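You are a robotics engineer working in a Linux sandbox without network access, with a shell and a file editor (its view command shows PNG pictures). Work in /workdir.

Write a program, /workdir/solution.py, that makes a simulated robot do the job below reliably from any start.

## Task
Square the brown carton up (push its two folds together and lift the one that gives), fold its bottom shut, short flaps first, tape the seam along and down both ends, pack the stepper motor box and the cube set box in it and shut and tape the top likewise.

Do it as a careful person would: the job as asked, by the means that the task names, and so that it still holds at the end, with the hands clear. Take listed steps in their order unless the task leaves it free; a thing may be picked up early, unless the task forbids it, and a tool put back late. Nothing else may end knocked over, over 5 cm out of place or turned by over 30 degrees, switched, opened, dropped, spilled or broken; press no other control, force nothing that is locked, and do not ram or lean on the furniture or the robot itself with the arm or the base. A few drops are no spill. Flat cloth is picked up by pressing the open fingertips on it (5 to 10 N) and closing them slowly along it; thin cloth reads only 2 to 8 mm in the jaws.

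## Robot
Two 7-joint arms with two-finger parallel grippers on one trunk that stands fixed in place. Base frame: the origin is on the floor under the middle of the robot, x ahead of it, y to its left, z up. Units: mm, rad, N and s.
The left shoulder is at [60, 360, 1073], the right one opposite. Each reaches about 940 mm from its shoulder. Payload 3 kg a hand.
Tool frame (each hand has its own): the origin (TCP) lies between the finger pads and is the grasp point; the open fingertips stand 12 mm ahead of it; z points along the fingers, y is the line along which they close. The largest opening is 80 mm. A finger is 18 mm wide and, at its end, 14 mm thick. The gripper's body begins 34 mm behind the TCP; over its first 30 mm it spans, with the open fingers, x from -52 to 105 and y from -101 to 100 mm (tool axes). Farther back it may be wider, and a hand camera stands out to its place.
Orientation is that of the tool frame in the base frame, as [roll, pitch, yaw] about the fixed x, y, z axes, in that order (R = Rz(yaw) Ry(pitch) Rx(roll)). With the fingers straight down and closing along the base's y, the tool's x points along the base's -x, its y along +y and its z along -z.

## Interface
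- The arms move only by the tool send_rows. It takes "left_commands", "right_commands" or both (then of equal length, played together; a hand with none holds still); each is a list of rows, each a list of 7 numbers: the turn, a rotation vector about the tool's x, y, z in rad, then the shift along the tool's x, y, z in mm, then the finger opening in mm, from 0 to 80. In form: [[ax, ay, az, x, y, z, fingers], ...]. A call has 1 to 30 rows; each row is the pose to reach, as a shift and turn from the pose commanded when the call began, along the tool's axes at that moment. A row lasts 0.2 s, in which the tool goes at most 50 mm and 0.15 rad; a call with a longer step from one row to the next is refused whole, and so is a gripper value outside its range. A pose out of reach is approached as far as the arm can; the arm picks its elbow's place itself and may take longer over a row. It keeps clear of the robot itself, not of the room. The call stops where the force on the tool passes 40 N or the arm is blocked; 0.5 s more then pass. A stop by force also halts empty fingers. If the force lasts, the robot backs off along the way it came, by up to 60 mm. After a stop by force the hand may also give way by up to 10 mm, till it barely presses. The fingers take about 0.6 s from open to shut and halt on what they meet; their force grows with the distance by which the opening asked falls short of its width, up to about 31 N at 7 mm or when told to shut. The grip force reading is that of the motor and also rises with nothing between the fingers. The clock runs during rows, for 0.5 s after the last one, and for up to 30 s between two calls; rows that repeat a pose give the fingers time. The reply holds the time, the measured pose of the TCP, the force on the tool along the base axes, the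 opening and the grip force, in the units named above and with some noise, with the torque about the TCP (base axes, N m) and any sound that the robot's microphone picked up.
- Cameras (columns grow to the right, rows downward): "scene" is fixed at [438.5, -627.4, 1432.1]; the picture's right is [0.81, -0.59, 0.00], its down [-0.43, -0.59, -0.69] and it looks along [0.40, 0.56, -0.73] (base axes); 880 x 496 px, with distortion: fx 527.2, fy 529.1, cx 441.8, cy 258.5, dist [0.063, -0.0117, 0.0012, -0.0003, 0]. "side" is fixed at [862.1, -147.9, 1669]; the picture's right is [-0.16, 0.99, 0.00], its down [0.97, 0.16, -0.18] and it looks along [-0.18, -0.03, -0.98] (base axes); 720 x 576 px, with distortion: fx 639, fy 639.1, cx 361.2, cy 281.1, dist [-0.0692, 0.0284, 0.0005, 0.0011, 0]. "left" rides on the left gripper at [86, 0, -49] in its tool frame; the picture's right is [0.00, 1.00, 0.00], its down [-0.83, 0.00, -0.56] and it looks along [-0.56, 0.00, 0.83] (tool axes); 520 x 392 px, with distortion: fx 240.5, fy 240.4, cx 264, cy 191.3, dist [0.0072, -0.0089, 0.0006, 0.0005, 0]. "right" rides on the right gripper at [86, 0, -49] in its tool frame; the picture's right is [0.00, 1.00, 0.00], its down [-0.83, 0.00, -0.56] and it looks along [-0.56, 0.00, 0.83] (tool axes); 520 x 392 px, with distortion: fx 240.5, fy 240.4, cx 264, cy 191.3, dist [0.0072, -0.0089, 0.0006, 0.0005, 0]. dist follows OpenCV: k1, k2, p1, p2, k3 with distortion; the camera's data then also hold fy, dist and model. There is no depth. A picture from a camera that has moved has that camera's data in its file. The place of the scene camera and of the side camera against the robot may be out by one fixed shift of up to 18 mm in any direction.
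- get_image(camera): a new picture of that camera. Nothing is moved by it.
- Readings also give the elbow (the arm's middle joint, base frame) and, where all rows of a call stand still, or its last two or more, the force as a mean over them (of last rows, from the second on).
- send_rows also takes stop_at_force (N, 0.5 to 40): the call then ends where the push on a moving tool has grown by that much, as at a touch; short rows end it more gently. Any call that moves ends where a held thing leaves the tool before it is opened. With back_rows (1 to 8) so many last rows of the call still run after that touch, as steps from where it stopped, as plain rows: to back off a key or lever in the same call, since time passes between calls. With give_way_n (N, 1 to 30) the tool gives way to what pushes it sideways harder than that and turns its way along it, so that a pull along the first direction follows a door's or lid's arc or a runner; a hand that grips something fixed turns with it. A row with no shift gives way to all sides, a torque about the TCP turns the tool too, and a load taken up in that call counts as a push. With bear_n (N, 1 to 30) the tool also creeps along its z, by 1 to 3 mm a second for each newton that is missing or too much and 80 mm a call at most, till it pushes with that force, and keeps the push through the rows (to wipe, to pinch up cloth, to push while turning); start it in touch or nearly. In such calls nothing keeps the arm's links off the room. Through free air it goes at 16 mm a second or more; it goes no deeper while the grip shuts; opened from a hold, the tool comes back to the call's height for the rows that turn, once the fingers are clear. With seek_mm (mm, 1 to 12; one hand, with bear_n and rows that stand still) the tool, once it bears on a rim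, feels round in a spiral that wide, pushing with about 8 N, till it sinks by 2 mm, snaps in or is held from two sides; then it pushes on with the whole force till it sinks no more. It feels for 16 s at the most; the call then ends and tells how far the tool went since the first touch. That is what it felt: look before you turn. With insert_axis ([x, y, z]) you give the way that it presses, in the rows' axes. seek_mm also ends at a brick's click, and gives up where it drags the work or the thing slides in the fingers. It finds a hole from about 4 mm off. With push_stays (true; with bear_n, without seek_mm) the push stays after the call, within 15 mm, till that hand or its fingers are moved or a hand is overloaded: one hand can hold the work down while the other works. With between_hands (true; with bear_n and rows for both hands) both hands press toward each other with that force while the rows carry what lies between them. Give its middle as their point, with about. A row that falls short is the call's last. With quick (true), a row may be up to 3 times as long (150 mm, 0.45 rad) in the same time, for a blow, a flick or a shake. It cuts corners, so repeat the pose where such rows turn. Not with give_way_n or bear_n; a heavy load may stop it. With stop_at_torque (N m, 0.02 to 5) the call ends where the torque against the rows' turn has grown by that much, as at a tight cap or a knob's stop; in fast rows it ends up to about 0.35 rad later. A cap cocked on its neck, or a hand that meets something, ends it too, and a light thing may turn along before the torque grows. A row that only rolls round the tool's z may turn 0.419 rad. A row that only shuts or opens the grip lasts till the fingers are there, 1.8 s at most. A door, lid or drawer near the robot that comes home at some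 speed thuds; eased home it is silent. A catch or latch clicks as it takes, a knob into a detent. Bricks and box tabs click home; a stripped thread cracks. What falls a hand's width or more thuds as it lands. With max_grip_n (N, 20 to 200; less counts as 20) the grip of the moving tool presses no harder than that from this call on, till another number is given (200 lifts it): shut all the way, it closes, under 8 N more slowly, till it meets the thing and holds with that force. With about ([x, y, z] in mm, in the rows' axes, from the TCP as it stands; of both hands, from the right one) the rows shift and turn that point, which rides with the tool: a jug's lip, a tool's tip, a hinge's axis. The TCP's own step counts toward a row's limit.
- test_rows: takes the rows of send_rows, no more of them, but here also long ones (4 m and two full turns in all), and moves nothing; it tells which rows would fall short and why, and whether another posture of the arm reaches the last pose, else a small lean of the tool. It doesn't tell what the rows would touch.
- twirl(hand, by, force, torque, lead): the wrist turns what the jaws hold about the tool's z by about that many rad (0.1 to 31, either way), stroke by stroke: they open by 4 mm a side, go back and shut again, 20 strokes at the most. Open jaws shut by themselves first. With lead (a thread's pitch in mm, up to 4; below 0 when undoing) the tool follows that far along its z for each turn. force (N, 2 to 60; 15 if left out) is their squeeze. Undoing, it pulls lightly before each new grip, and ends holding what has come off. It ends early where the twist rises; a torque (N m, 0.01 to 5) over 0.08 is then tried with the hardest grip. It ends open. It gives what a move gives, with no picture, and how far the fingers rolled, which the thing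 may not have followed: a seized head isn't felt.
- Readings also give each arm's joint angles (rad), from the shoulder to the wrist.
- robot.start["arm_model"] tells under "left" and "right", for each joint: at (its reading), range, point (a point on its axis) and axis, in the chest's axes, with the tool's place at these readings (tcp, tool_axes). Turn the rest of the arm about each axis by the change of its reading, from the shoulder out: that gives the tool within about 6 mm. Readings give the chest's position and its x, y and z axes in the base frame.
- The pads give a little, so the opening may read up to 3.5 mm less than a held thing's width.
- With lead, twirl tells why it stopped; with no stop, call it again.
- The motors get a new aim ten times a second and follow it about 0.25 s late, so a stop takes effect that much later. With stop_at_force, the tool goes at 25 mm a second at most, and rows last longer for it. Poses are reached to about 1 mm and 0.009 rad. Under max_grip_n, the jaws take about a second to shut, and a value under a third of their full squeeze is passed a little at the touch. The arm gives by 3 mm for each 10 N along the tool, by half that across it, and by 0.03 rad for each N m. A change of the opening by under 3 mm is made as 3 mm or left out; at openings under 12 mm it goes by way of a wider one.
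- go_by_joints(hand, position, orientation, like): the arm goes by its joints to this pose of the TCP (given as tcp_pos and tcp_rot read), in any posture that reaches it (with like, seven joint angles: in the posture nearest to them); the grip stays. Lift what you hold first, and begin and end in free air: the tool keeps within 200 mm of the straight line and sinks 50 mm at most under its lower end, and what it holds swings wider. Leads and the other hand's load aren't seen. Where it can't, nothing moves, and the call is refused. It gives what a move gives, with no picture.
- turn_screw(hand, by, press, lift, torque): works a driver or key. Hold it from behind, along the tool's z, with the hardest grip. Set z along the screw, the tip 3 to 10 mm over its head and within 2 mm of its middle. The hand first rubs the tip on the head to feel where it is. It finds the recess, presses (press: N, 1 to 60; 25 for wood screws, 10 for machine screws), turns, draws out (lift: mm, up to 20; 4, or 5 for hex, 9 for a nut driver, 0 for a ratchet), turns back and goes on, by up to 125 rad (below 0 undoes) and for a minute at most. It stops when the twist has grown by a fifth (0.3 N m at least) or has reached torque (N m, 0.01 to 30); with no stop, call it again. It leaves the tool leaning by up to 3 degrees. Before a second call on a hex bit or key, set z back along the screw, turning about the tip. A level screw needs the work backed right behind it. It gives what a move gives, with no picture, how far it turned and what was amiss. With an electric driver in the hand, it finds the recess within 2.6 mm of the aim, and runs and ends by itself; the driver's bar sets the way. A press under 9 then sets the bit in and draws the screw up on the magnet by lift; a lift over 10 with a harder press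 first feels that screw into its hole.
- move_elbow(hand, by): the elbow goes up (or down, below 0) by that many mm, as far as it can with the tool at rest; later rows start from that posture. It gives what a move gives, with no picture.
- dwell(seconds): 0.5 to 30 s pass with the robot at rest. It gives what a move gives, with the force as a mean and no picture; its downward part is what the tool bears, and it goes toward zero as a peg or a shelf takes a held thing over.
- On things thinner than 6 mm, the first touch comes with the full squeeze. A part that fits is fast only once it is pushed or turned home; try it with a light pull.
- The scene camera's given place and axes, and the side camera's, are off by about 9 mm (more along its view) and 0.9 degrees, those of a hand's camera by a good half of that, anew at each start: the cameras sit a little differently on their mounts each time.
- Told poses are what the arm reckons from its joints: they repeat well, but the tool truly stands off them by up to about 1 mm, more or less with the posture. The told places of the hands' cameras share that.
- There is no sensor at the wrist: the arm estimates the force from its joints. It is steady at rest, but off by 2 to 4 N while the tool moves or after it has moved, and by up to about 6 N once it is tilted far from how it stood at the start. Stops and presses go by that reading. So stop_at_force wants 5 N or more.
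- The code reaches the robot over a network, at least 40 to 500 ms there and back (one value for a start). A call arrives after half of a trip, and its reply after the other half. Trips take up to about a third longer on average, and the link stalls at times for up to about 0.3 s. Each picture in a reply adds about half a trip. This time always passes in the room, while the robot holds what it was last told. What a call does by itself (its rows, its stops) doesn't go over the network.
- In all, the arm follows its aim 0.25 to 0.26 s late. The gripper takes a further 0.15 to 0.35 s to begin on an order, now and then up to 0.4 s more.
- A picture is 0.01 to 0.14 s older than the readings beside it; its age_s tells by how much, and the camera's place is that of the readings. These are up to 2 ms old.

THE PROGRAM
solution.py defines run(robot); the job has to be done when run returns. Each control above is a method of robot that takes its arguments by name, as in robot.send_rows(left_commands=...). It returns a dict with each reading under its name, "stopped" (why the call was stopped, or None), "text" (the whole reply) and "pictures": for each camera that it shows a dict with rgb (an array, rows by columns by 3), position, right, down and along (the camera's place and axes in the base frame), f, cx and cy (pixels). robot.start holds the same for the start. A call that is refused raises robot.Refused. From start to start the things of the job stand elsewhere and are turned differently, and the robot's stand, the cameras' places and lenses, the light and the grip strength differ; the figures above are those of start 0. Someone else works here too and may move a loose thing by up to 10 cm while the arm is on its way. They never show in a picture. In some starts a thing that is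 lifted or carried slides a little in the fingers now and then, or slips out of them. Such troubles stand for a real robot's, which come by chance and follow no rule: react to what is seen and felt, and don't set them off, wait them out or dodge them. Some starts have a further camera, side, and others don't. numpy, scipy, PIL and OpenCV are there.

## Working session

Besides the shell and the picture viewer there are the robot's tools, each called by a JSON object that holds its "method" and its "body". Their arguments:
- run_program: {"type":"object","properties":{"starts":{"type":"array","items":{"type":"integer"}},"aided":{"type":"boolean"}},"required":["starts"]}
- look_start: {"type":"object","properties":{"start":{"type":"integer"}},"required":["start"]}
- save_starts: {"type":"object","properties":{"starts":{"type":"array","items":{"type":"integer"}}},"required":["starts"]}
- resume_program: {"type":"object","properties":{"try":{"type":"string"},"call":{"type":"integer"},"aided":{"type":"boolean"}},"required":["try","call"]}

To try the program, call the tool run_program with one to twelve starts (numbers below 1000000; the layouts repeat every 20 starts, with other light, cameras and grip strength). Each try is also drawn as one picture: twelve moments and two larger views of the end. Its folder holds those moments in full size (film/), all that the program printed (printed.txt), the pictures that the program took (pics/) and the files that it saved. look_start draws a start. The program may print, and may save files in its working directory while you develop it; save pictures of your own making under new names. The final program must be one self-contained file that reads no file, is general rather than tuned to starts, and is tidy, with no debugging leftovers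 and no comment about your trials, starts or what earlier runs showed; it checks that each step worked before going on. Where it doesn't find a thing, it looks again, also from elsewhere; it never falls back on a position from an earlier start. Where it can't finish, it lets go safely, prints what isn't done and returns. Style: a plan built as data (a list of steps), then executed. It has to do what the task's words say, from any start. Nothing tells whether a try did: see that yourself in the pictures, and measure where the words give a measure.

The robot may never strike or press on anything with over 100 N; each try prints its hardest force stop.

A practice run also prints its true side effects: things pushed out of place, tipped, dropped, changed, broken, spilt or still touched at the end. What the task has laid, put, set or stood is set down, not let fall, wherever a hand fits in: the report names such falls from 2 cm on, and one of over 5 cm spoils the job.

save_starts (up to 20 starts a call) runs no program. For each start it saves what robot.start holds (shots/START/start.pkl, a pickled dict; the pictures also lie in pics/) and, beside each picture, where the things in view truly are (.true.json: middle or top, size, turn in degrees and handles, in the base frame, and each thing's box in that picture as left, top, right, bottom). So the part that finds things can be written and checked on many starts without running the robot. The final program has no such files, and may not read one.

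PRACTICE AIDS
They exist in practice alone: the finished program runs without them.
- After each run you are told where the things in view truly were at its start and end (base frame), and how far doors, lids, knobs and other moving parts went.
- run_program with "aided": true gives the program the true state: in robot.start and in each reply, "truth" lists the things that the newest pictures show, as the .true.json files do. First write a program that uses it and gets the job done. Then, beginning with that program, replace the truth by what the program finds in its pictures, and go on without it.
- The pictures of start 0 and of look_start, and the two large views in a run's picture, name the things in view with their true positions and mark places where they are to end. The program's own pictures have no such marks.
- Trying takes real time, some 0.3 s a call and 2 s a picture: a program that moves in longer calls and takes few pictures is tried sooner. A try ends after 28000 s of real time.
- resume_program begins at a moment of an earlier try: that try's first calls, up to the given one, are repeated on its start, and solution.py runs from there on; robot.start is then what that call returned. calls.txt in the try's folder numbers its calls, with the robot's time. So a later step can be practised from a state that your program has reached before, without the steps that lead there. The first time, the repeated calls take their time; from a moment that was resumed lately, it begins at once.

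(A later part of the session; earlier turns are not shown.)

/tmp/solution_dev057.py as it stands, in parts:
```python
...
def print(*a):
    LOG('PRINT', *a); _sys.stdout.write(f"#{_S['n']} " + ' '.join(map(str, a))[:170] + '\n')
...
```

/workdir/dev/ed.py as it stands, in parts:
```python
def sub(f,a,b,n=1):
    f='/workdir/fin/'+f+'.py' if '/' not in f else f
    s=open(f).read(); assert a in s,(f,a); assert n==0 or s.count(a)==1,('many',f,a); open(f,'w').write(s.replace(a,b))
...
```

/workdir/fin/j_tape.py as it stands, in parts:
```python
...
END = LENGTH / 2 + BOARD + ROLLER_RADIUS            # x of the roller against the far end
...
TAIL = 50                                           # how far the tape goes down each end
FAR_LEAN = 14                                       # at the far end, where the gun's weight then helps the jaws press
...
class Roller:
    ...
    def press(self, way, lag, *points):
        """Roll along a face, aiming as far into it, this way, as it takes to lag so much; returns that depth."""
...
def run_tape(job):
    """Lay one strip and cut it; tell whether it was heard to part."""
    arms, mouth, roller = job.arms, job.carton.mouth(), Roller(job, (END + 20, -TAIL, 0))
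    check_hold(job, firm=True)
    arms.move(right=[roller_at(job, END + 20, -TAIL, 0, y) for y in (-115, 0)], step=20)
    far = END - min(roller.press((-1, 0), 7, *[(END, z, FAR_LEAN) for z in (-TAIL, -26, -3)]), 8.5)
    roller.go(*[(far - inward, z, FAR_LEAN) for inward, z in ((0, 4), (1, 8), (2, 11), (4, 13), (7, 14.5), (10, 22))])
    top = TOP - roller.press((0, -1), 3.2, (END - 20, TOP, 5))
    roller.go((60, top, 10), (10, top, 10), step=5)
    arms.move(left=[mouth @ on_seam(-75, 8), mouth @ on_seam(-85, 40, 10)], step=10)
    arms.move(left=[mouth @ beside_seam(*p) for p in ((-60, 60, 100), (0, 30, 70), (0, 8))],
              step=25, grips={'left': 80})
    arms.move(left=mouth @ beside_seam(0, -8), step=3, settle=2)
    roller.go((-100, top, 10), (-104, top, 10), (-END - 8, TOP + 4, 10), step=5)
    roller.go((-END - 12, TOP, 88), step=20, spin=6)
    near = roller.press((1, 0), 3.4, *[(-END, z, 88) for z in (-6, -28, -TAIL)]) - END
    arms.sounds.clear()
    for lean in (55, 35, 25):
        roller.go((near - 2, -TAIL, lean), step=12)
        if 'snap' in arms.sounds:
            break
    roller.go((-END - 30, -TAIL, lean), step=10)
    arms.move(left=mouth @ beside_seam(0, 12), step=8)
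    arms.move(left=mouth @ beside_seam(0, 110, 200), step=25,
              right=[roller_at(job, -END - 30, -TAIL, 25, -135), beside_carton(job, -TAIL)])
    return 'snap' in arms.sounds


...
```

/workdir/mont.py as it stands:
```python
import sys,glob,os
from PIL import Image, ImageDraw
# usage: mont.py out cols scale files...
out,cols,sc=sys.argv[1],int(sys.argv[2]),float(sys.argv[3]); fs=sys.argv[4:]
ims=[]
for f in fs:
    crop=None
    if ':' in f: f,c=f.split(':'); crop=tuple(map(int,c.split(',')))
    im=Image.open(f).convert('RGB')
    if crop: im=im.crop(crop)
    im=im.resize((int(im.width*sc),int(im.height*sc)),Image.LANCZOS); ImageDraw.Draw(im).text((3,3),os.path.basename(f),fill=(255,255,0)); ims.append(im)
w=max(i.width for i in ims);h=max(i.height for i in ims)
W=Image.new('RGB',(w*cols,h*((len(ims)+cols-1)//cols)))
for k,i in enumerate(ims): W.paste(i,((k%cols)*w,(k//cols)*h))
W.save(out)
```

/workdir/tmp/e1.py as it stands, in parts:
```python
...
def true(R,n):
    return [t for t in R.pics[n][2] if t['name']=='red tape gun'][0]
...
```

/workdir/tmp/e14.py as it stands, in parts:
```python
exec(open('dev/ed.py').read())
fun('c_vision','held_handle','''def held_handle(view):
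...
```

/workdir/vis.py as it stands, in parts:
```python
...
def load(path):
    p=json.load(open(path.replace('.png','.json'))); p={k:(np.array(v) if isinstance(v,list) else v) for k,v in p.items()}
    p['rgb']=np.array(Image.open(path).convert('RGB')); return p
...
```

View /workdir/tmp/v_a.png

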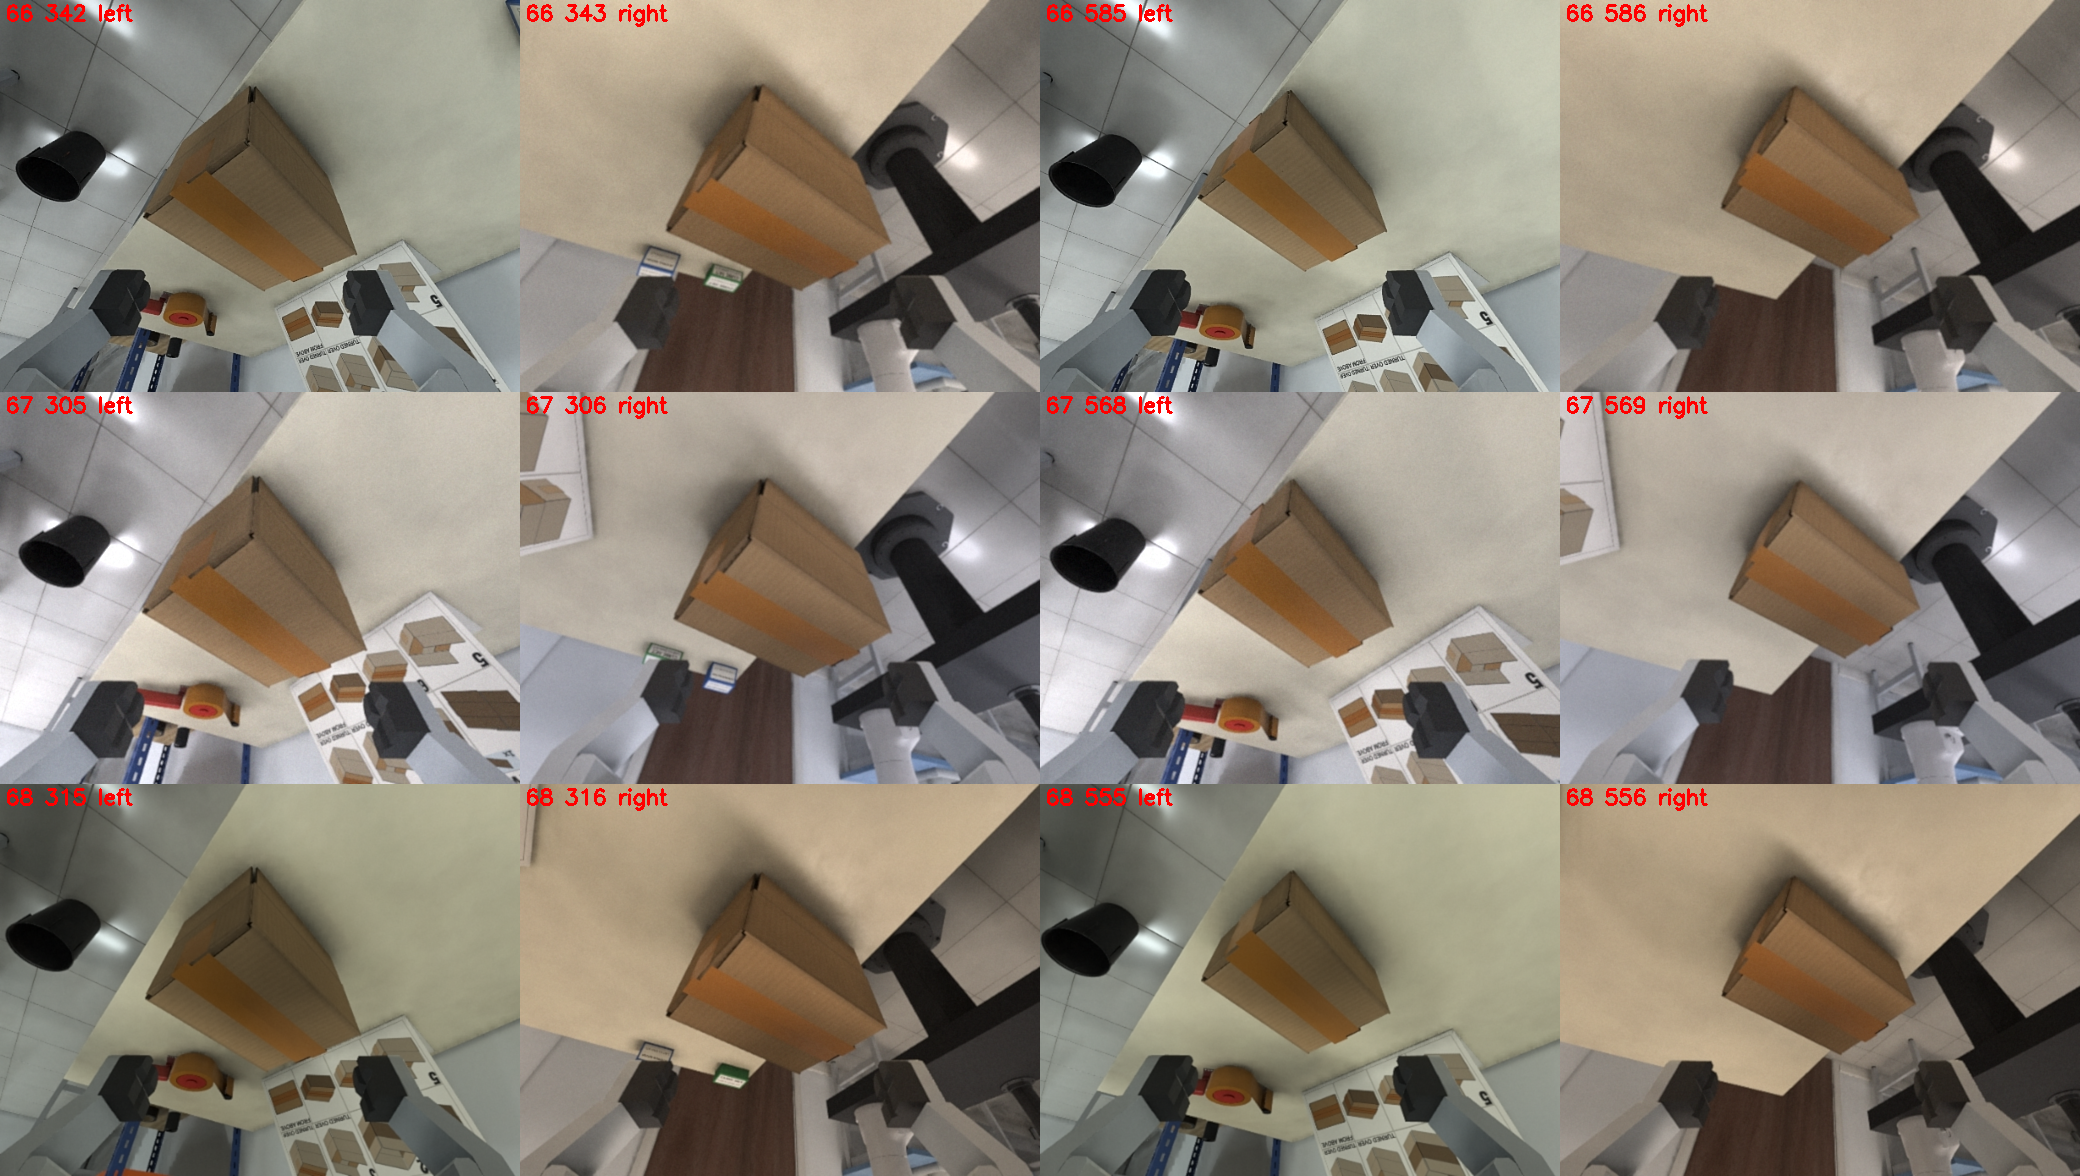

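View /workdir/tmp/v_b.png

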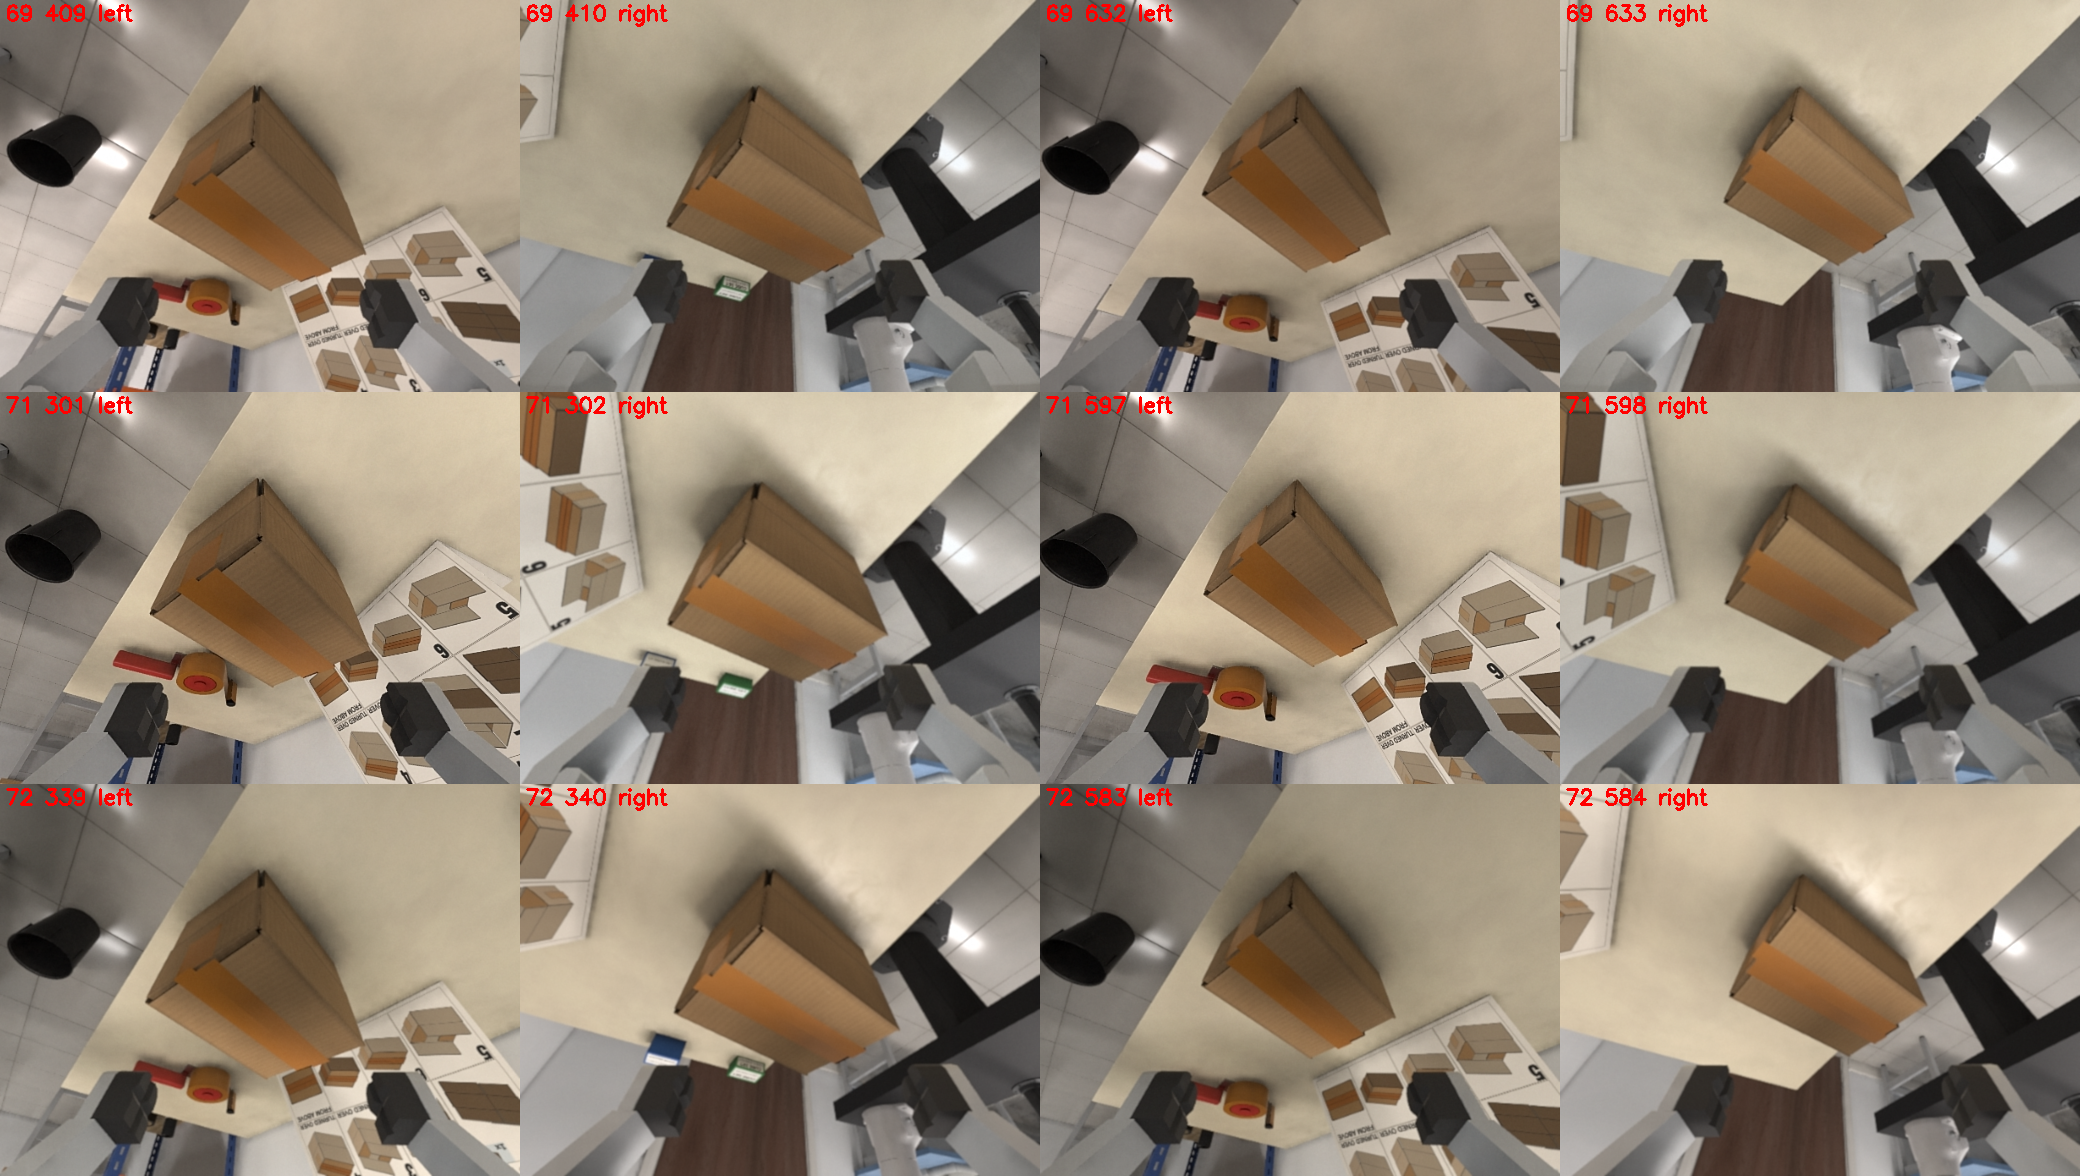

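```bash
cd /workdir && ls shots/2 shots/2/pics; python - <<'E'
import json,glob
for f in sorted(glob.glob('shots/2/pics/*scene*.true.json')):
    print(f); print(json.dumps(json.load(open(f)))[:2500])
E
cat runs/052_start62/printed.txt; python mont.py tmp/m.png 2 1 $(ls shots/2/pics/*.png)
```

```text
shots/2:
pics
start.pkl

shots/2/pics:
000_left.json
000_left.png
000_left.true.json
000_right.json
000_right.png
000_right.true.json
000_scene.json
000_scene.png
000_scene.true.json
000_side.json
000_side.png
000_side.true.json
shots/2/pics/000_scene.true.json
{"time_s": 0.0, "things": [{"name": "brown carton", "centre": [746.0, -30.0, 742.0], "size": [200.0, 91.0, 4.0], "yaw": 93.0, "tilt": 0, "foot_top_z": [740.0, 743.0], "box": [472, 292, 582, 341]}, {"name": "stepper motor box", "centre": [495.0, 16.0, 765.0], "size": [70.0, 50.0, 50.0], "yaw": 171.0, "tilt": 0, "foot_top_z": [740.0, 790.0], "box": [388, 387, 452, 470]}, {"name": "brown carton inside", "top": [786.0, -28.0, 813.0], "size": [188.0, 128.0], "yaw": 93.0}, {"name": "cube set box", "centre": [430.0, 235.0, 755.0], "size": [80.0, 55.0, 30.0], "yaw": -102.0, "tilt": 0, "foot_top_z": [740.0, 770.0], "box": [194, 389, 279, 465]}, {"name": "brown carton right top flap", "centre": [661.0, 136.0, 744.0], "handles": [[634.0, 135.0, 744.0]], "moves": "turns", "axis": [-0.05, 1.0, 0.03], "pivot": [696.0, 138.0, 744.0], "now": -0.0, "shut_open": [90.0, 0.0], "box": [363, 330, 420, 345]}, {"name": "brown carton back top flap", "centre": [658.0, 106.0, 751.0], "handles": [[631.0, 105.0, 751.0]], "moves": "turns", "axis": [0.05, -1.0, 0.0], "pivot": [694.0, 108.0, 751.0], "now": 0.0, "shut_open": [90.0, 0.0], "box": [329, 287, 473, 354]}, {"name": "carton leaflet", "centre": [772.0, 395.0, 873.0], "size": [420.0, 193.0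, 265.0], "yaw": 1.0, "tilt": 0, "foot_top_z": [740.0, 1005.0], "box": [132, 10, 367, 339]}, {"name": "brown carton back wall", "centre": [740.0, 110.0, 751.0], "moves": "turns", "axis": [1.0, 0.05, 0.0], "pivot": [735.0, 210.0, 749.0], "now": 178.0, "shut_open": [90.0, 0.0], "box": [345, 244, 491, 316]}, {"name": "brown carton left top flap", "centre": [670.0, -63.0, 748.0], "handles": [[643.0, -65.0, 748.0]], "moves": "turns", "axis": [0.05, -1.0, -0.03], "pivot": [706.0, -62.0, 748.0], "now": 0.0, "shut_open": [90.0, 0.0], "box": [465, 313, 571, 377]}, {"name": "brown carton front top flap", "centre": [665.0, -34.0, 742.0], "handles": [[637.0, -35.0, 742.0]], "moves": "turns", "axis": [-0.05, 1.0, 0.0], "pivot": [700.0, -32.0, 742.0], "now": 0.0, "shut_open": [90.0, 0.0], "box": [423, 318, 562, 381]}, {"name": "brown carton left wall", "centre": [747.0, -60.0, 748.0], "moves": "turns", "axis": [1.0, 0.05, 0.0], "pivot": [744.0, 10.0, 749.0], "now": 2.0, "shut_open": [90.0, 0.0], "box": [476, 272, 582, 337]}, {"name": "brown carton back bottom flap", "centre": [821.0, 114.0, 751.0], "handles": [[847.0, 147.0, 751.0]], "moves": "turns", "axis": [-0.05, 1.0, 0.0], "pivot": [785.0, 112.0, 751.0], "now": 0.0, "shut_open": [90.0, 0.0], "box": [369, 
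Trouble (find the things): the tape gun lies out of reach.
Trouble (find the things): the tape gun lies out of reach.
Trouble (find the things): the tape gun lies out of reach.
Trouble (find the things): the tape gun lies out of reach.
Not done: find the things; move the boxes out of the way; slide the flat carton into reach; square the carton; stand it bottom up; spread the long bottom flaps; fold the short bottom flaps; fold the long bottom flaps; ready the gun for the bottom; tape the bottom; leave the gun in its place; check the bottom tape; turn the carton over; spread the long top flaps; pack the stepper motor box; pack the cube set box; fold the short top flaps; fold the long top flaps; ready the gun for the top; tape the top; leave the gun in its place again; check the top tape.
```

View /workdir/tmp/m.png

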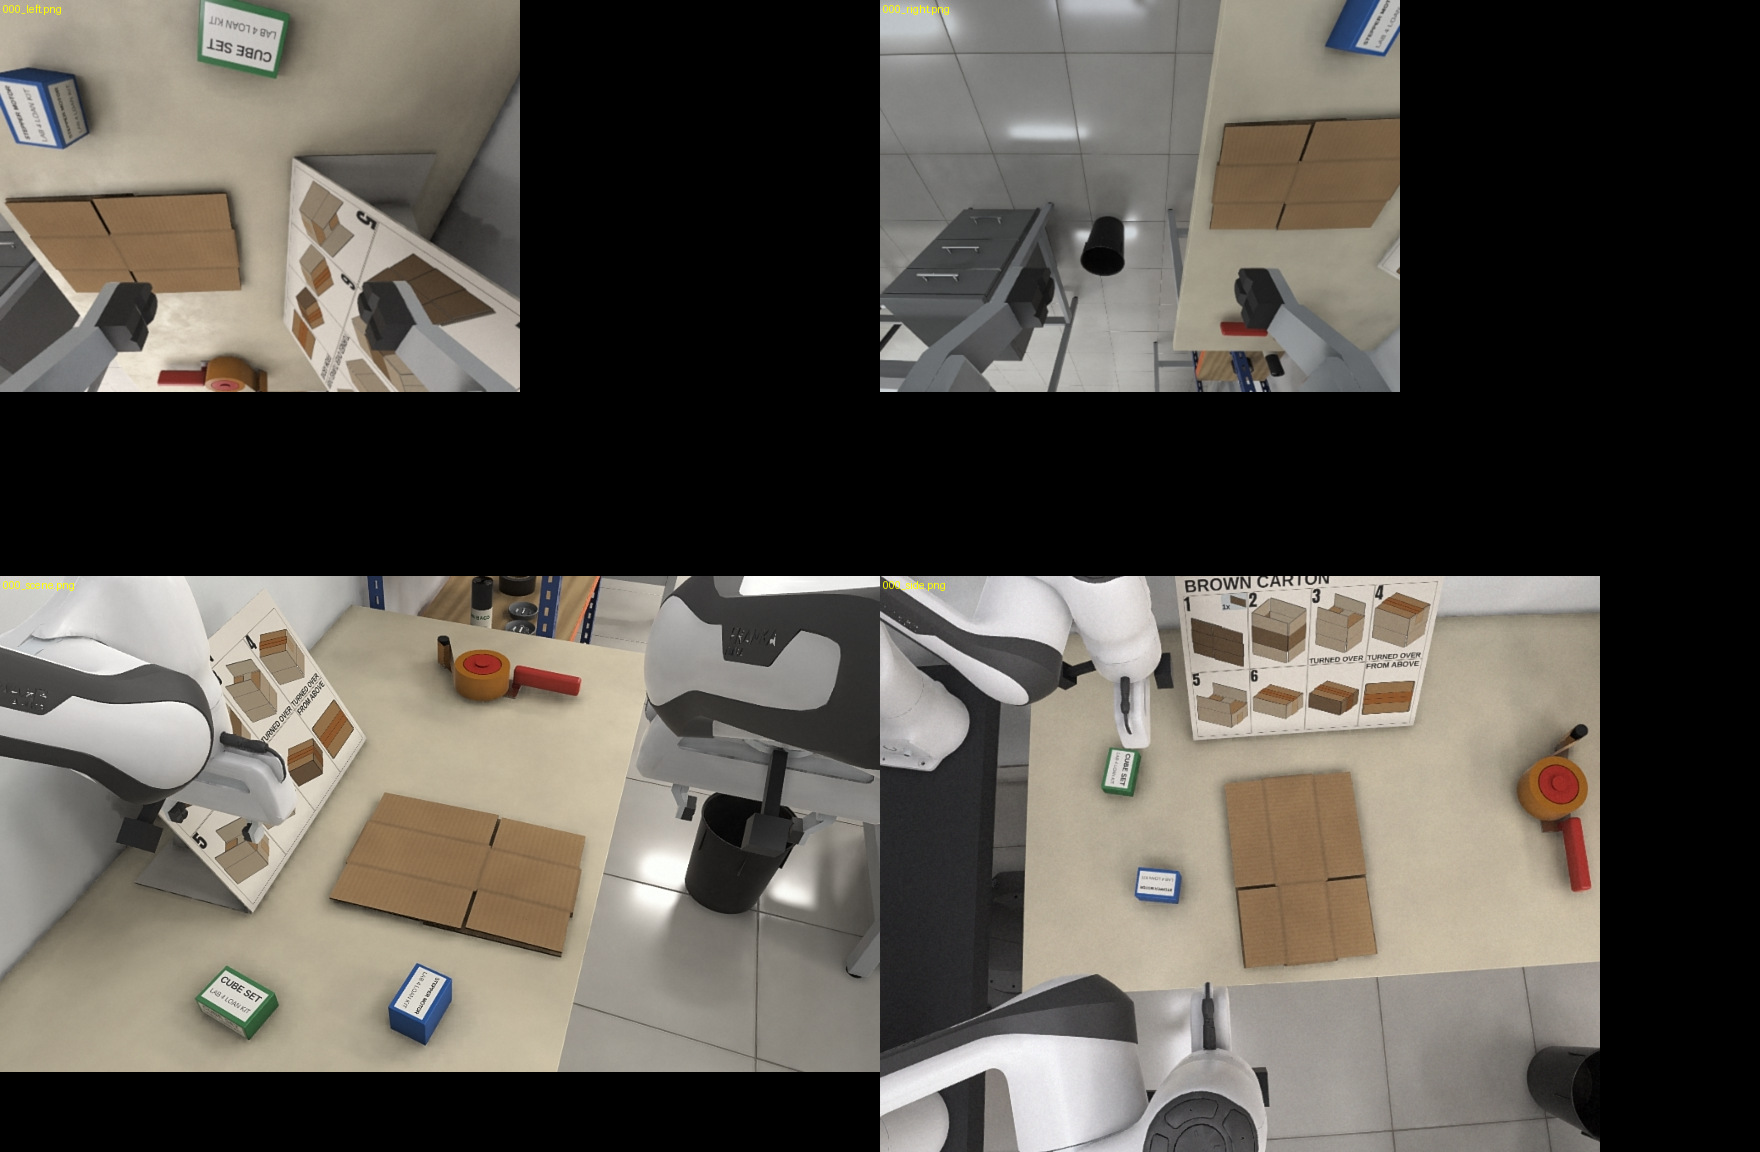

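```bash
cd /workdir && cat exp/lean_tpl.py; cat tmp/far.py; cat b.py; grep -n "def tape_shown" -A32 fin_v6/*.py | cut -d- -f3-
```

```text
def run(robot):
    arms = Arms(robot); arms.grip['right'] = 0
    T0 = arms.at('right'); u = heading(-11.3); v = np.cross(Z, u)
    P = carry(T0 @ np.linalg.inv(GUN_GRIP), ROLLER)
    def at(depth, dz, lean):
        return pose(P - u * (20 + depth) + Z * dz) @ pose([0, 0, 0], turn(v, -lean)) @ pose(-P) @ T0
    arms.move(right=at(-12, 0, LEAN), step=10, spin=4, settle=2)
    out = []
    for depth in range(2, 36, 2):
        arms.sounds.clear()
        arms.move(right=[at(depth, 0, LEAN), at(depth, 0, LEAN), at(depth, 16, LEAN), at(depth, 0, LEAN)], step=4, settle=2)
        lag = (carry(arms.at('right') @ np.linalg.inv(GUN_GRIP), ROLLER) - carry(arms.aim['right'] @ np.linalg.inv(GUN_GRIP), ROLLER)) @ u
        out.append(f"{depth}:lag{lag:.1f},o{arms.opening('right')}" + ('*RIP' if 'rip' in arms.sounds else ''))
        if 'rip' in arms.sounds: break
    print('lean', LEAN, ' '.join(out))
import re,glob,sys
for f in sorted(sum([glob.glob(f'runs/{r}_start*/log.txt') for r in sys.argv[1:]],[])):
    L=open(f).read().split('\n'); out=[]; cur=None
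    for i,l in enumerate(L):
        m=re.search(r'= go \[([-\d.]+),([-\d.]+),([-\d.]+)\] off \[([-\d.]+),([-\d.]+)\] grip ([\d.]+)',l)
        if m:
            x,z,lean,ox,oz,g=map(float,m.groups())
            p=L[i-1]; T=re.search(r'T\[([-\d.]+),([-\d.]+)',p); o=re.search(r' o([\d.]+)',p)
            if lean in (0,14) and x>120 and z<-40: cur=[f'g{g:.0f}']; out.append(cur)
            if cur is not None and lean in (0,14) and x<115:
                if z!=getattr(sys,'z',None): cur.append(f'|z{z:.0f}')
                sys.z=z
                cur.append(f"{115.2-x:.0f}"+'*'*p.count('rip'))
    for c in out: print(f[5:-8],' '.join(c))
"""build solution.py: b.py final | b.py [last=N] [resume=runs/X:step] [extra=file]"""
import sys,glob,json
o=dict(a.split('=') for a in sys.argv[1:] if '=' in a)
s=''.join(open(f).read() for f in sorted(glob.glob('/workdir/fin/*.py')))
if 'final' not in sys.argv:
    R=None
    if 'resume' in o:
        d,k=o['resume'].split(':'); R=[x for x in json.load(open(d+'/log.json'))['states'] if x['step']==int(k)][0]; print('resume at call',R['n'])
    if 'extra' in o: s+='\n'+open(o['extra']).read()
    s+=f"\nRESUME = {R!r}\nLAST = {o.get('last',99)}\n"+open('/workdir/dev/wrap.py').read()
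open(o.get('out','/workdir/solution.py'),'w').write(s)
fin_v6/c_vision.py:311:def tape_shown(carton, views):
    """The share of the far end, the seam and the near end that looks unlike the board on both sides of it."""
    mouth, shares = carton.mouth(), []
    down, along = range(-46, -7, 4), range(-94, 95, 4)
    for xs, zs, out in (([103], down, X), (along, [2], Z), ([-103], down, -X)):
        view = max(views, key=lambda v: unit(v.told[:3, 3] - mouth[:3, 3]) @ mouth[:3, :3] @ out)

        def colour(ys):
            pixels = view.project(np.array([carry(mouth, block(xs, [y], zs)) for y in ys]))
            return np.median(np.dstack([sample(view.tint, pixels), 0.4 * sample(view.light, pixels)]), axis=0)

        board = (colour((-48, -44, -40)) + colour((40, 44, 48))) / 2
        shares.append(np.mean(np.linalg.norm(colour((-16, -12, -8, 8, 12, 16)) - board, axis=1) > 0.05))
    return shares


def refit_box(name, box, views, reaches=(14, 8, 4, 3)):
    """The box fitted from about where it is, and how well it then agrees with the views."""
    def shape(numbers):
        return Box(box.level, *numbers, box.size).parts()

    place, fit = align(shape, (box.x, box.y, box.yaw), (40, 40, 60), views, BOX_COLOUR[name], reaches)
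    return Box(box.level, *place, box.size), (fit + overlap(shape(place), views, BOX_COLOUR[name])) / 2


def find_box(name, views, level, where):
    """The box, on whichever face it rests, at a place for which where(x, y) holds; or None."""
    colour, (a, b, c) = BOX_COLOUR[name], BOX_SIZE[name]
    best, score = None, 0.55
    image = Map.mean(views, colour, level + c * 0.6) * where(Map.xs[:, None], Map.ys[None])
    for x, y, _ in Map.places(image, [CORNERS * 28], [0], 3):
        near = [v for v in views if overlap([CORNERS * 15 + [x, y, level + 20]], [v], colour) > 0.05]
        for size, yaw in itertools.product({(a, b, c), (a, c, b), (b, c, a)} if near else (), (0, 45, 90, 135)):
```

```bash
cd /workdir && cat runs/055_start65/printed.txt | cut -c1-150; echo; cat runs/056_start65/printed.txt | cut -c1-150; python tmp/far.py 054_start65 054_start70 057_start65
```

```text
lean 0 2:lag1.3,o22.0 4:lag2.6,o22.0 6:lag3.4,o22.0 8:lag3.7,o22.2 10:lag4.0,o22.4 12:lag3.8,o22.4 14:lag3.6,o22.6 16:lag4.0,o22.8 18:lag4.2,o23.2*RIP

lean 15 2:lag1.1,o22.0 4:lag2.5,o22.0 6:lag3.5,o22.0 8:lag4.4,o22.0*RIP
```

```bash
cd /workdir && python tmp/far.py 050 054 057; grep -n "= go \[" -B1 runs/057_start65/log.txt | cut -c1-220 | head -70
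```

```text
050_start40 g41 |z-50 4 8 9 |z-26 9* 9 |z-3 9* |z22 18*
050_start40 g41 |z-50 4 8* |z-26 8* 9 |z-3 9* |z22 18
050_start41 g33 |z-50 4 8 10 |z-26 10* 11 |z-3 11* 12 |z22 18
050_start41 g34 |z-50 4 8* 9 10 |z-26 10* 11 |z-3 11* 12 |z22 18
050_start43 g43 |z-50 4 8 8 9 |z-26 9* |z-3 9* 10 |z22 18*
050_start43 g43 |z-50 4 8* |z-26 8* |z-3 8* |z22 18
050_start44 g33 |z-50 4 8 9 |z-26 9* 10 |z-3 10* 11 |z22 18
050_start44 g33 |z-50 4 8* |z-26 8* 9 10 |z-3 10* 10 |z22 18
050_start45 g23 |z-50 4 8 12 14 16 18 |z-26 18* |z-3 18 |z22 18
050_start45 g23 |z-50 4 8 11* 13 15 18 |z-26 18* |z-3 18* |z22 18
050_start46 g34 |z-50 4 8 9 |z-26 9* 10 |z-3 10* 11 |z22 18*
050_start46 g34 |z-50 4 8* 9 11 |z-26 11* 12 |z-3 12* 13 |z22 18
050_start47 g41 |z-50 4 8 9 |z-26 9* 10 |z-3 10* |z22 18
050_start47 g41 |z-50 4 8* 9 |z-26 9* 9 |z-3 9* |z22 18
050_start48 g36 |z-50 4 7 |z-26 7* 8 |z-3 8* |z22 18*
050_start48 g36 |z-50 4 8* |z-26 8* 9 |z-3 9* 10 |z22 18
050_start49 g24 |z-50 4 8 10 12 14 16 18 |z-26 18* |z-3 18* |z22 18
050_start50 g24 |z-50 4 8 12 15 18 |z-26 18* |z-3 18* |z22 18
050_start50 g24 |z-50 4 8* 10 11 13 14 16 18* |z-26 18** |z-3 18* |z22 18
050_start51 g31 |z-50 4 8 9 |z-26 9* 10 |z-3 10* 12 |z22 18
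050_start51 g32 |z-50 4 8* 9 |z-26 9* 10 |z-3 10* 10 |z22 18
050_start52 g34 |z-50 4 8 9 |z-26 9* 10 |z-3 10* 10 |z22 18
050_start52 g34 |z-50 4 8* |z-26 8* |z-3 8* 9 |z22 18*
054_start65 g22 |z-50 4 8 11 13 14 15 17 18 |z-26 18 |z-3 18 |z22 18
054_start65 g22 |z-50 4 8 11 14 17 20 |z-26 20* |z-3 20 |z22 18
054_start70 g22 |z-50 4 8 11 12 14 16 18 |z-26 18* |z-3 18* |z22 18
057_start65 g22 |z-50 4 7 |z-26 7 8* 9 |z-3 9 10* |z22 18
057_start65 g22 |z-50 4 8 9 10 |z-26 10* 13 15 17 19 |z-3 19* |z22 18
057_start65 g22 |z-50 4 6 |z-26 6* 8* 9 |z-3 9 11* 11 |z22 18
39-#229 440s  go press run_tape tape l[615,-58,919] e[0.5,-1.1,4.1] F[-2,2,7] o45.6 r[795,-94,1043] e[-0.5,-0.1,0.1] F[-1,1,-5] o22.0 T[-0.21,-0.14,-0.14] 
40:#229 = go [126.2,-50,14] off [-0.4,0.1] grip 21.9
41-#230 442s  go press run_tape tape l[615,-58,919] e[0.5,-1.1,4.1] F[-2,2,7] o45.6 r[785,-91,1043] e[0.1,0.4,-0.1] F[0,2,-5] o22.0 
42:#230 = go [115.2,-50,14] off [0.6,-0.1] grip 22.3
43-#231 443s  go press run_tape tape l[615,-58,919] e[0.3,-1,4.1] F[-3,2,7] o45.6 r[782,-91,1044] e[0.9,-0.1,0.9] F[4,0,-6] o22.0 T[-0.18,-0.53,0] 
44:#231 = go [111.2,-50,14] off [4.1,1.1] grip 22.4
45-#232 444s  go press run_tape tape l[614,-58,919] e[-0,-1,4.2] F[-3,3,7] o45.6 r[780,-91,1044] e[1.8,-0.9,1.2] F[5,0,-4] o22.0 T[-0.19,-0.71,-0.21] 
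46:#232 = go [108.1,-50,14] off [6.5,1.5] grip 22.7
47-#233 446s  go press run_tape tape r[779,-91,1068] e[1.1,-0.8,0.4] F[3,-1,-5] o22.0 T[-0.38,-0.68,-0.24] 
48:#233 = go [108.1,-26,14] off [5.4,0.7] grip 22.1
49-#234 447s  go press run_tape tape l[614,-58,919] e[-0.1,-1.1,4.2] F[-2,4,6] o45.6 r[778,-91,1067] e[1.2,-0.9,-0] F[4,-1,-6] o22.0 T[-0.29,-0.8,-0.17] heard: rip 
50:#234 = go [106.7,-26,14] off [6,0.3] grip 21.8
51-#235 448s  go press run_tape tape l[614,-58,919] e[-0.1,-1.1,4.2] F[-2,4,6] o45.6 r[778,-90,1067] e[1.8,-1,-0] F[4,-1,-6] o22.0 T[-0.29,-0.81,-0.17] 
52:#235 = go [105.9,-26,14] off [6.7,0.3] grip 21.8
53-#236 451s  go press run_tape tape r[777,-91,1090] e[1.3,-1.4,-0] F[3,0,-5] o22.2 T[-0.27,-0.68,-0.16] 
54:#236 = go [105.9,-3,14] off [5.8,0.3] grip 22.0
55-#237 452s  go press run_tape tape r[776,-91,1091] e[1.1,-1.3,0.8] F[4,1,-4] o22.2 T[-0.27,-0.74,-0.17] heard: rip 
56:#237 = go [104.9,-3,14] off [6.1,1.1] grip 21.5
57-#238 455s  go run_tape tape r[767,-87,1115] e[-0.1,0.4,-0.6] F[-0,1,-6] o22.0 
58:#238 = go [96.7,22,14] off [-0,-0.6] grip 22.3
--
61-#240 457s  go press run_tape tape r[794,-93,1118] e[-0.3,-0,0] F[-1,2,-6] o22.0 
62:#240 = go [95.2,24.6,5] off [0.1,-0] grip 21.7
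63-#241 458s  go press run_tape tape r[795,-93,1106] e[-0.1,-0.1,-0.4] F[1,0,-5] o22.0 
64:#241 = go [95.2,13.6,5] off [0.3,-0.4] grip 21.7
65-#242 459s  go press run_tape tape r[794,-94,1105] e[-0.4,-0.3,2.6] F[1,-0,1] o22.0 heard: rip 
66:#242 = go [95.2,9.6,5] off [0.2,2.6] grip 21.8
67-#243 461s  go press run_tape tape r[794,-94,1105] e[-0.4,-0.5,3.3] F[1,-0,3] o22.0 
68:#243 = go [95.2,8.9,5] off [0.3,3.3] grip 21.8
69-#244 466s  go run_tape tape r[695,-73,1106] e[0.2,0.1,3.2] F[0,0,3] o22.0 T[-0.21,-0.28,-0.16] heard: rip, rip, rip 
70:#244 = go [10,8.9,10] off [1,3.2] grip 22.3
--
74-#248 482s  go run_tape tape l[696,-13,919] e[-0.1,0.2,8.6] F[-4,1,14] o80.0 r[565,-48,1112] e[0.3,-0.3,0.3] F[1,0,-5] o22.0 heard: rip, rip, rip 
75:#248 = go [-123.2,17.6,10] off [-0.1,0.3] grip 22.1
76-#249 488s  go run_tape tape l[696,-13,919] e[0,0,8.5] F[-5,2,15] o80.0 r[377,-11,956] e[-0.6,-0.1,-0.5] F[-1,-0,-5] o22.0 T[-0.27,0.04,-0.11] 
77:#249 = go [-127.2,13.6,88] off [-0.5,-0.2] grip 21.5
--
80-#251 490s  go press run_tape tape l[696,-13,919] e[0,0,8.6] F[-4,0,13] o80.0 r[377,-11,937] e[-1,-0.4,0.1] F[-1,1,-4] o22.0 T[-0.23,0.01,-0.15] 
81:#251 = go [-126.2,-6,88] off [-0.8,0.7] grip 22.3
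82-#252 491s  go press run_tape tape l[696,-13,919] e[0,0,8.6] F[-4,1,14] o80.0 r[388,-13,937] e[-0.9,-0.3,-0.1] F[-2,2,-4] o22.0 T[-0.35,0.07,-0.36] 
83:#252 = go [-115.2,-6,88] off [-0.7,0.5] grip 22.5
84-#253 492s  go press run_tape tape l[697,-13,919] e[1.1,-0.1,8.5] F[-0,-1,12] o80.0 T[-0.09,0.25,0] r[390,-13,936] e[-2.5,0.7,-0.8] F[-7,3,-4] o22.0 T[-0.34,0.3,-0.38] heard: rip 
85:#253 = go [-111.2,-6,88] off [-2.7,-1.3] grip 22.7
86-#254 494s  go press run_tape tape l[698,-13,919] e[1.8,-0.1,8.5] F[1,-2,13] o80.0 r[391,-13,936] e[-3.1,0.8,-0.8] F[-8,4,-4] o22.0 T[-0.32,0.27,-0.42] 
87:#254 = go [-109.5,-6,88] off [-3.4,-1.3] grip 21.7
88-#255 495s  go press run_tape tape l[699,-13,919] e[2.3,0,8.5] F[2,-2,11] o80.0 T[-0.2,0.22,0.21] r[392,-14,936] e[-3.4,0.7,-1.1] F[-10,3,-4] o22.0 T[-0.36,0.3,-0.34] 
89:#255 = go [-108.5,-6,88] off [-3.6,-1.6] grip 22.0
90-#256 496s  go press run_tape tape l[699,-13,919] e[2.5,0.2,8.5] F[3,-2,10] o79.8 T[-0.19,0.19,0.23] r[393,-14,936] e[-3.6,0.6,-0.9] F[-10,4,-4] o22.0 T[-0.25,0.26,-0.41] 
91:#256 = go [-107.8,-6,88] off [-3.8,-1.8] grip 22.1
92-#257 498s  go press run_tape tape l[699,-13,919] e[2.7,0.4,8.5] F[3,-2,10] o79.6 T[-0.18,0.21,0.21] r[393,-14,915] e[-3.3,0.3,-0.6] F[-8,2,-3] o22.0 T[-0.26,0.27,-0.05] heard: rip 
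93:#257 = go [-107.8,-28,88] off [-3.4,-1.1] grip 21.9
94-#258 499s  go press run_tape tape l[699,-13,919] e[2.8,0.4,8.5] F[4,-2,11] o79.6 T[-0.19,0.22,0.19] r[393,-15,914] e[-4,0,-0.9] F[-9,3,-3] o22.0 T[-0.24,0.31,-0.03] 
95:#258 = go [-106.8,-28,88] off [-4.1,-1.4] grip 21.8
96-#259 501s  go press run_tape tape l[699,-12,919] e[2.9,0.6,8.5] F[3,-2,10] o79.4 T[-0.19,0.22,0.22] r[394,-14,893] e[-3.3,0.5,-0.2] F[-8,3,-5] o22.0 T[-0.1,0.3,-0.16] heard: rip 
97:#259 = go [-106.8,-50,88] off [-3.6,-1.1] grip 22.3
98-#260 503s  go press run_tape tape l[699,-12,919] e[2.9,0.6,8.5] F[4,-2,11] o79.4 T[-0.18,0.2,0.21] r[394,-14,893] e[-4.1,0.7,-0.2] F[-10,4,-4] o22.0 T[-0.14,0.29,-0.18] 
99:#260 = go [-106.1,-50,88] off [-4.3,-1.1] grip 22.6
100-#261 506s  go run_tape tape l[699,-12,919] e[2.8,0.6,8.5] F[3,-1,11] o79.4 T[-0.17,0.2,0.2] r[447,-25,988] e[-0.2,-0.7,-0.3] F[-0,1,-5] o22.4 
101:#261 = go [-108.1,-50,55] off [0.3,-0] grip 21.9
102-#262 508s  go run_tape tape l[699,-12,919] e[2.7,0.6,8.5] F[3,-1,11] o79.4 T[-0.2,0.2,0.14] r[499,-35,1026] e[-0.9,-0.2,-0.5] F[-4,2,-4] o22.4 T[-0.06,0.38,-0.16] heard: snap 
103:#262 = go [-108.1,-50,35] off [-1.5,-0.8] grip 21.4
104-#263 510s  go run_tape tape l[699,-12,919] e[2.5,0.6,8.5] F[2,-1,12] o79.4 r[464,-28,1026] e[-0,-0.1,-0.5] F[1,1,-5] o22.4 
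105:#263 = go [-145.2,-50,35] off [0.9,-0.1] grip 22.0
--
177-#322 615s  go press run_tape tape l[617,-59,919] e[-0,-1.1,3.9] F[-4,2,6] o46.0 T[-0.14,-0.28,0.1] r[800,-90,1043] e[0.2,0,-0.5] F[0,-0,-5] o22.0 
178:#322 = go [126.2,-50,14] off [0.1,-0.5] grip 22.3
179-#323 617s  go press run_tape tape l[617,-59,919] e[-0,-1.1,3.9] F[-4,2,6] o46.0 T[-0.16,-0.26,0.1] r[789,-88,1043] e[0.3,-0.2,-0.4] F[1,-0,-4] o22.0 
180:#323 = go [115.2,-50,14] off [0.9,-0.4] grip 21.9
181-#324 618s  go press run_tape tape l[617,-59,919] e[-0.3,-1,3.9] F[-5,3,6] o46.0 T[-0.13,-0.23,0.1] r[786,-88,1043] e[0.9,-0.2,0.1] F[5,-1,-5] o22.0 T[-0.07,-0.48,-0.04] 
182:#324 = go [111.2,-50,14] off [3.7,0.3] grip 22.4
```

```bash
cd /workdir && python - <<'E'
exec(open('dev/ed.py').read())
sub('j_tape',"roller.press((-1, 0), 7, *[(END, z, FAR_LEAN) for z in (-TAIL, -26, -3)])","roller.press((-1, 0), 8, *[(END, z, FAR_LEAN) for z in (-44, -25, -4)])")
E
grep -n "Roller(job\|END + 20, -TAIL" fin/j_tape.py; python b.py last=11 resume=runs/054_start65:9
```

```text
122:    arms, mouth, roller = job.arms, job.carton.mouth(), Roller(job, (END + 20, -TAIL, 0))
124:    arms.move(right=[roller_at(job, END + 20, -TAIL, 0, y) for y in (-115, 0)], step=20)
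resume at call 198
```

{"method": "resume_program", "body": {"try": "054_start65", "call": 198, "aided": true}}

```text
start 65: the program ran to its end; ended at 562 s after 90 calls; force stops 0; side effects: none; picture: runs/058_start65/film.png
truly, at the start (base frame, mm): brown carton middle [723.0, -179.0, 742.0], turned -98.0 degrees; stepper motor box middle [770.0, -10.0, 765.0], turned 113.0 degrees; brown carton inside top [683.0, -174.0, 813.0], turned -98.0 degrees; cube set box middle [680.0, 98.0, 755.0], turned 0.0 degrees; brown carton back bottom flap middle [623.0, -307.0, 751.0], turned to 0.0 degrees (shut 90.0, open 0.0); brown carton back wall middle [704.0, -318.0, 751.0], turned to 178.0 degrees (shut 90.0, open 0.0); brown carton back top flap middle [785.0, -329.0, 751.0], turned to 0.0 degrees (shut 90.0, open 0.0); brown carton front bottom flap middle [642.0, -169.0, 742.0], turned to 0.0 degrees (shut 90.0, open 0.0); brown carton left bottom flap middle [650.0, -139.0, 748.0], turned to 0.0 degrees (shut 90.0, open 0.0); brown carton left wall middle [727.0, -150.0, 748.0], turned to 2.0 degrees (shut 90.0, open 0.0); brown carton front top flap middle [803.0, -190.0, 742.0], turned to 0.0 degrees (shut 90.0, open 0.0); brown carton left top flap middle [803.0, -160.0, 748.0], turned to 0.0 degrees (shut 90.0, open 0.0)
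truly, at the end (base frame, mm): brown carton middle [700.0, 0.0, 856.0], turned 170.0 degrees; stepper motor box middle [795.0, 247.0, 765.0], turned 0.0 degrees; brown carton inside top [688.0, -70.0, 896.0], turned 170.0 degrees; cube set box middle [595.0, 247.0, 755.0], turned 0.0 degrees; brown carton back wall middle [671.0, -140.0, 856.0], turned to 92.3 degrees (shut 90.0, open 0.0); brown carton back bottom flap middle [677.0, -105.0, 902.0], turned to 90.3 degrees (shut 90.0, open 0.0); brown carton right bottom flap middle [620.0, -60.0, 895.0], turned to 95.7 degrees (shut 90.0, open 0.0); brown carton right wall middle [585.0, -53.0, 856.0], turned to 87.7 degrees (shut 90.0, open 0.0); brown carton back top flap middle [671.0, -140.0, 775.0], turned to 0.6 degrees (shut 90.0, open 0.0); brown carton front bottom flap middle [694.0, -35.0, 902.0], turned to 90.5 degrees (shut 90.0, open 0.0); brown carton left bottom flap middle [751.0, -80.0, 895.0], turned to 95.4 degrees (shut 90.0, open 0.0); brown carton right top flap middle [585.0, -53.0, 779.0], turned to 0.0 degrees (shut 90.0, open 0.0)
truly, parts that move: brown carton back bottom flap turns from 90 (shut) to 0 (open) degrees: 0 at the start, 0 to 90.5 on the way, 90.3 at the end; brown carton back wall turns from 90 (shut) to 0 (open) degrees: 178 at the start, 92.1 to 178 on the way, 92.3 at the end; brown carton back top flap turns from 90 (shut) to 0 (open) degrees: 0 at the start, 0 to 1.7 on the way, 0.6 at the end; brown carton front bottom flap turns from 90 (shut) to 0 (open) degrees: 0 at the start, 0 to 90.5 on the way, 90.5 at the end; brown carton left bottom flap turns from 90 (shut) to 0 (open) degrees: 0 at the start, 0 to 95.4 on the way, 95.4 at the end; brown carton left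 wall turns from 90 (shut) to 0 (open) degrees: 2 at the start, 2 to 87.9 on the way, 87.7 at the end; brown carton front top flap turns from 90 (shut) to 0 (open) degrees: 0 at the start, 0 to 0.8 on the way, 0.6 at the end; brown carton left top flap turns from 90 (shut) to 0 (open) degrees: 0 at the start, 0 to 0 on the way, 0 at the end
```

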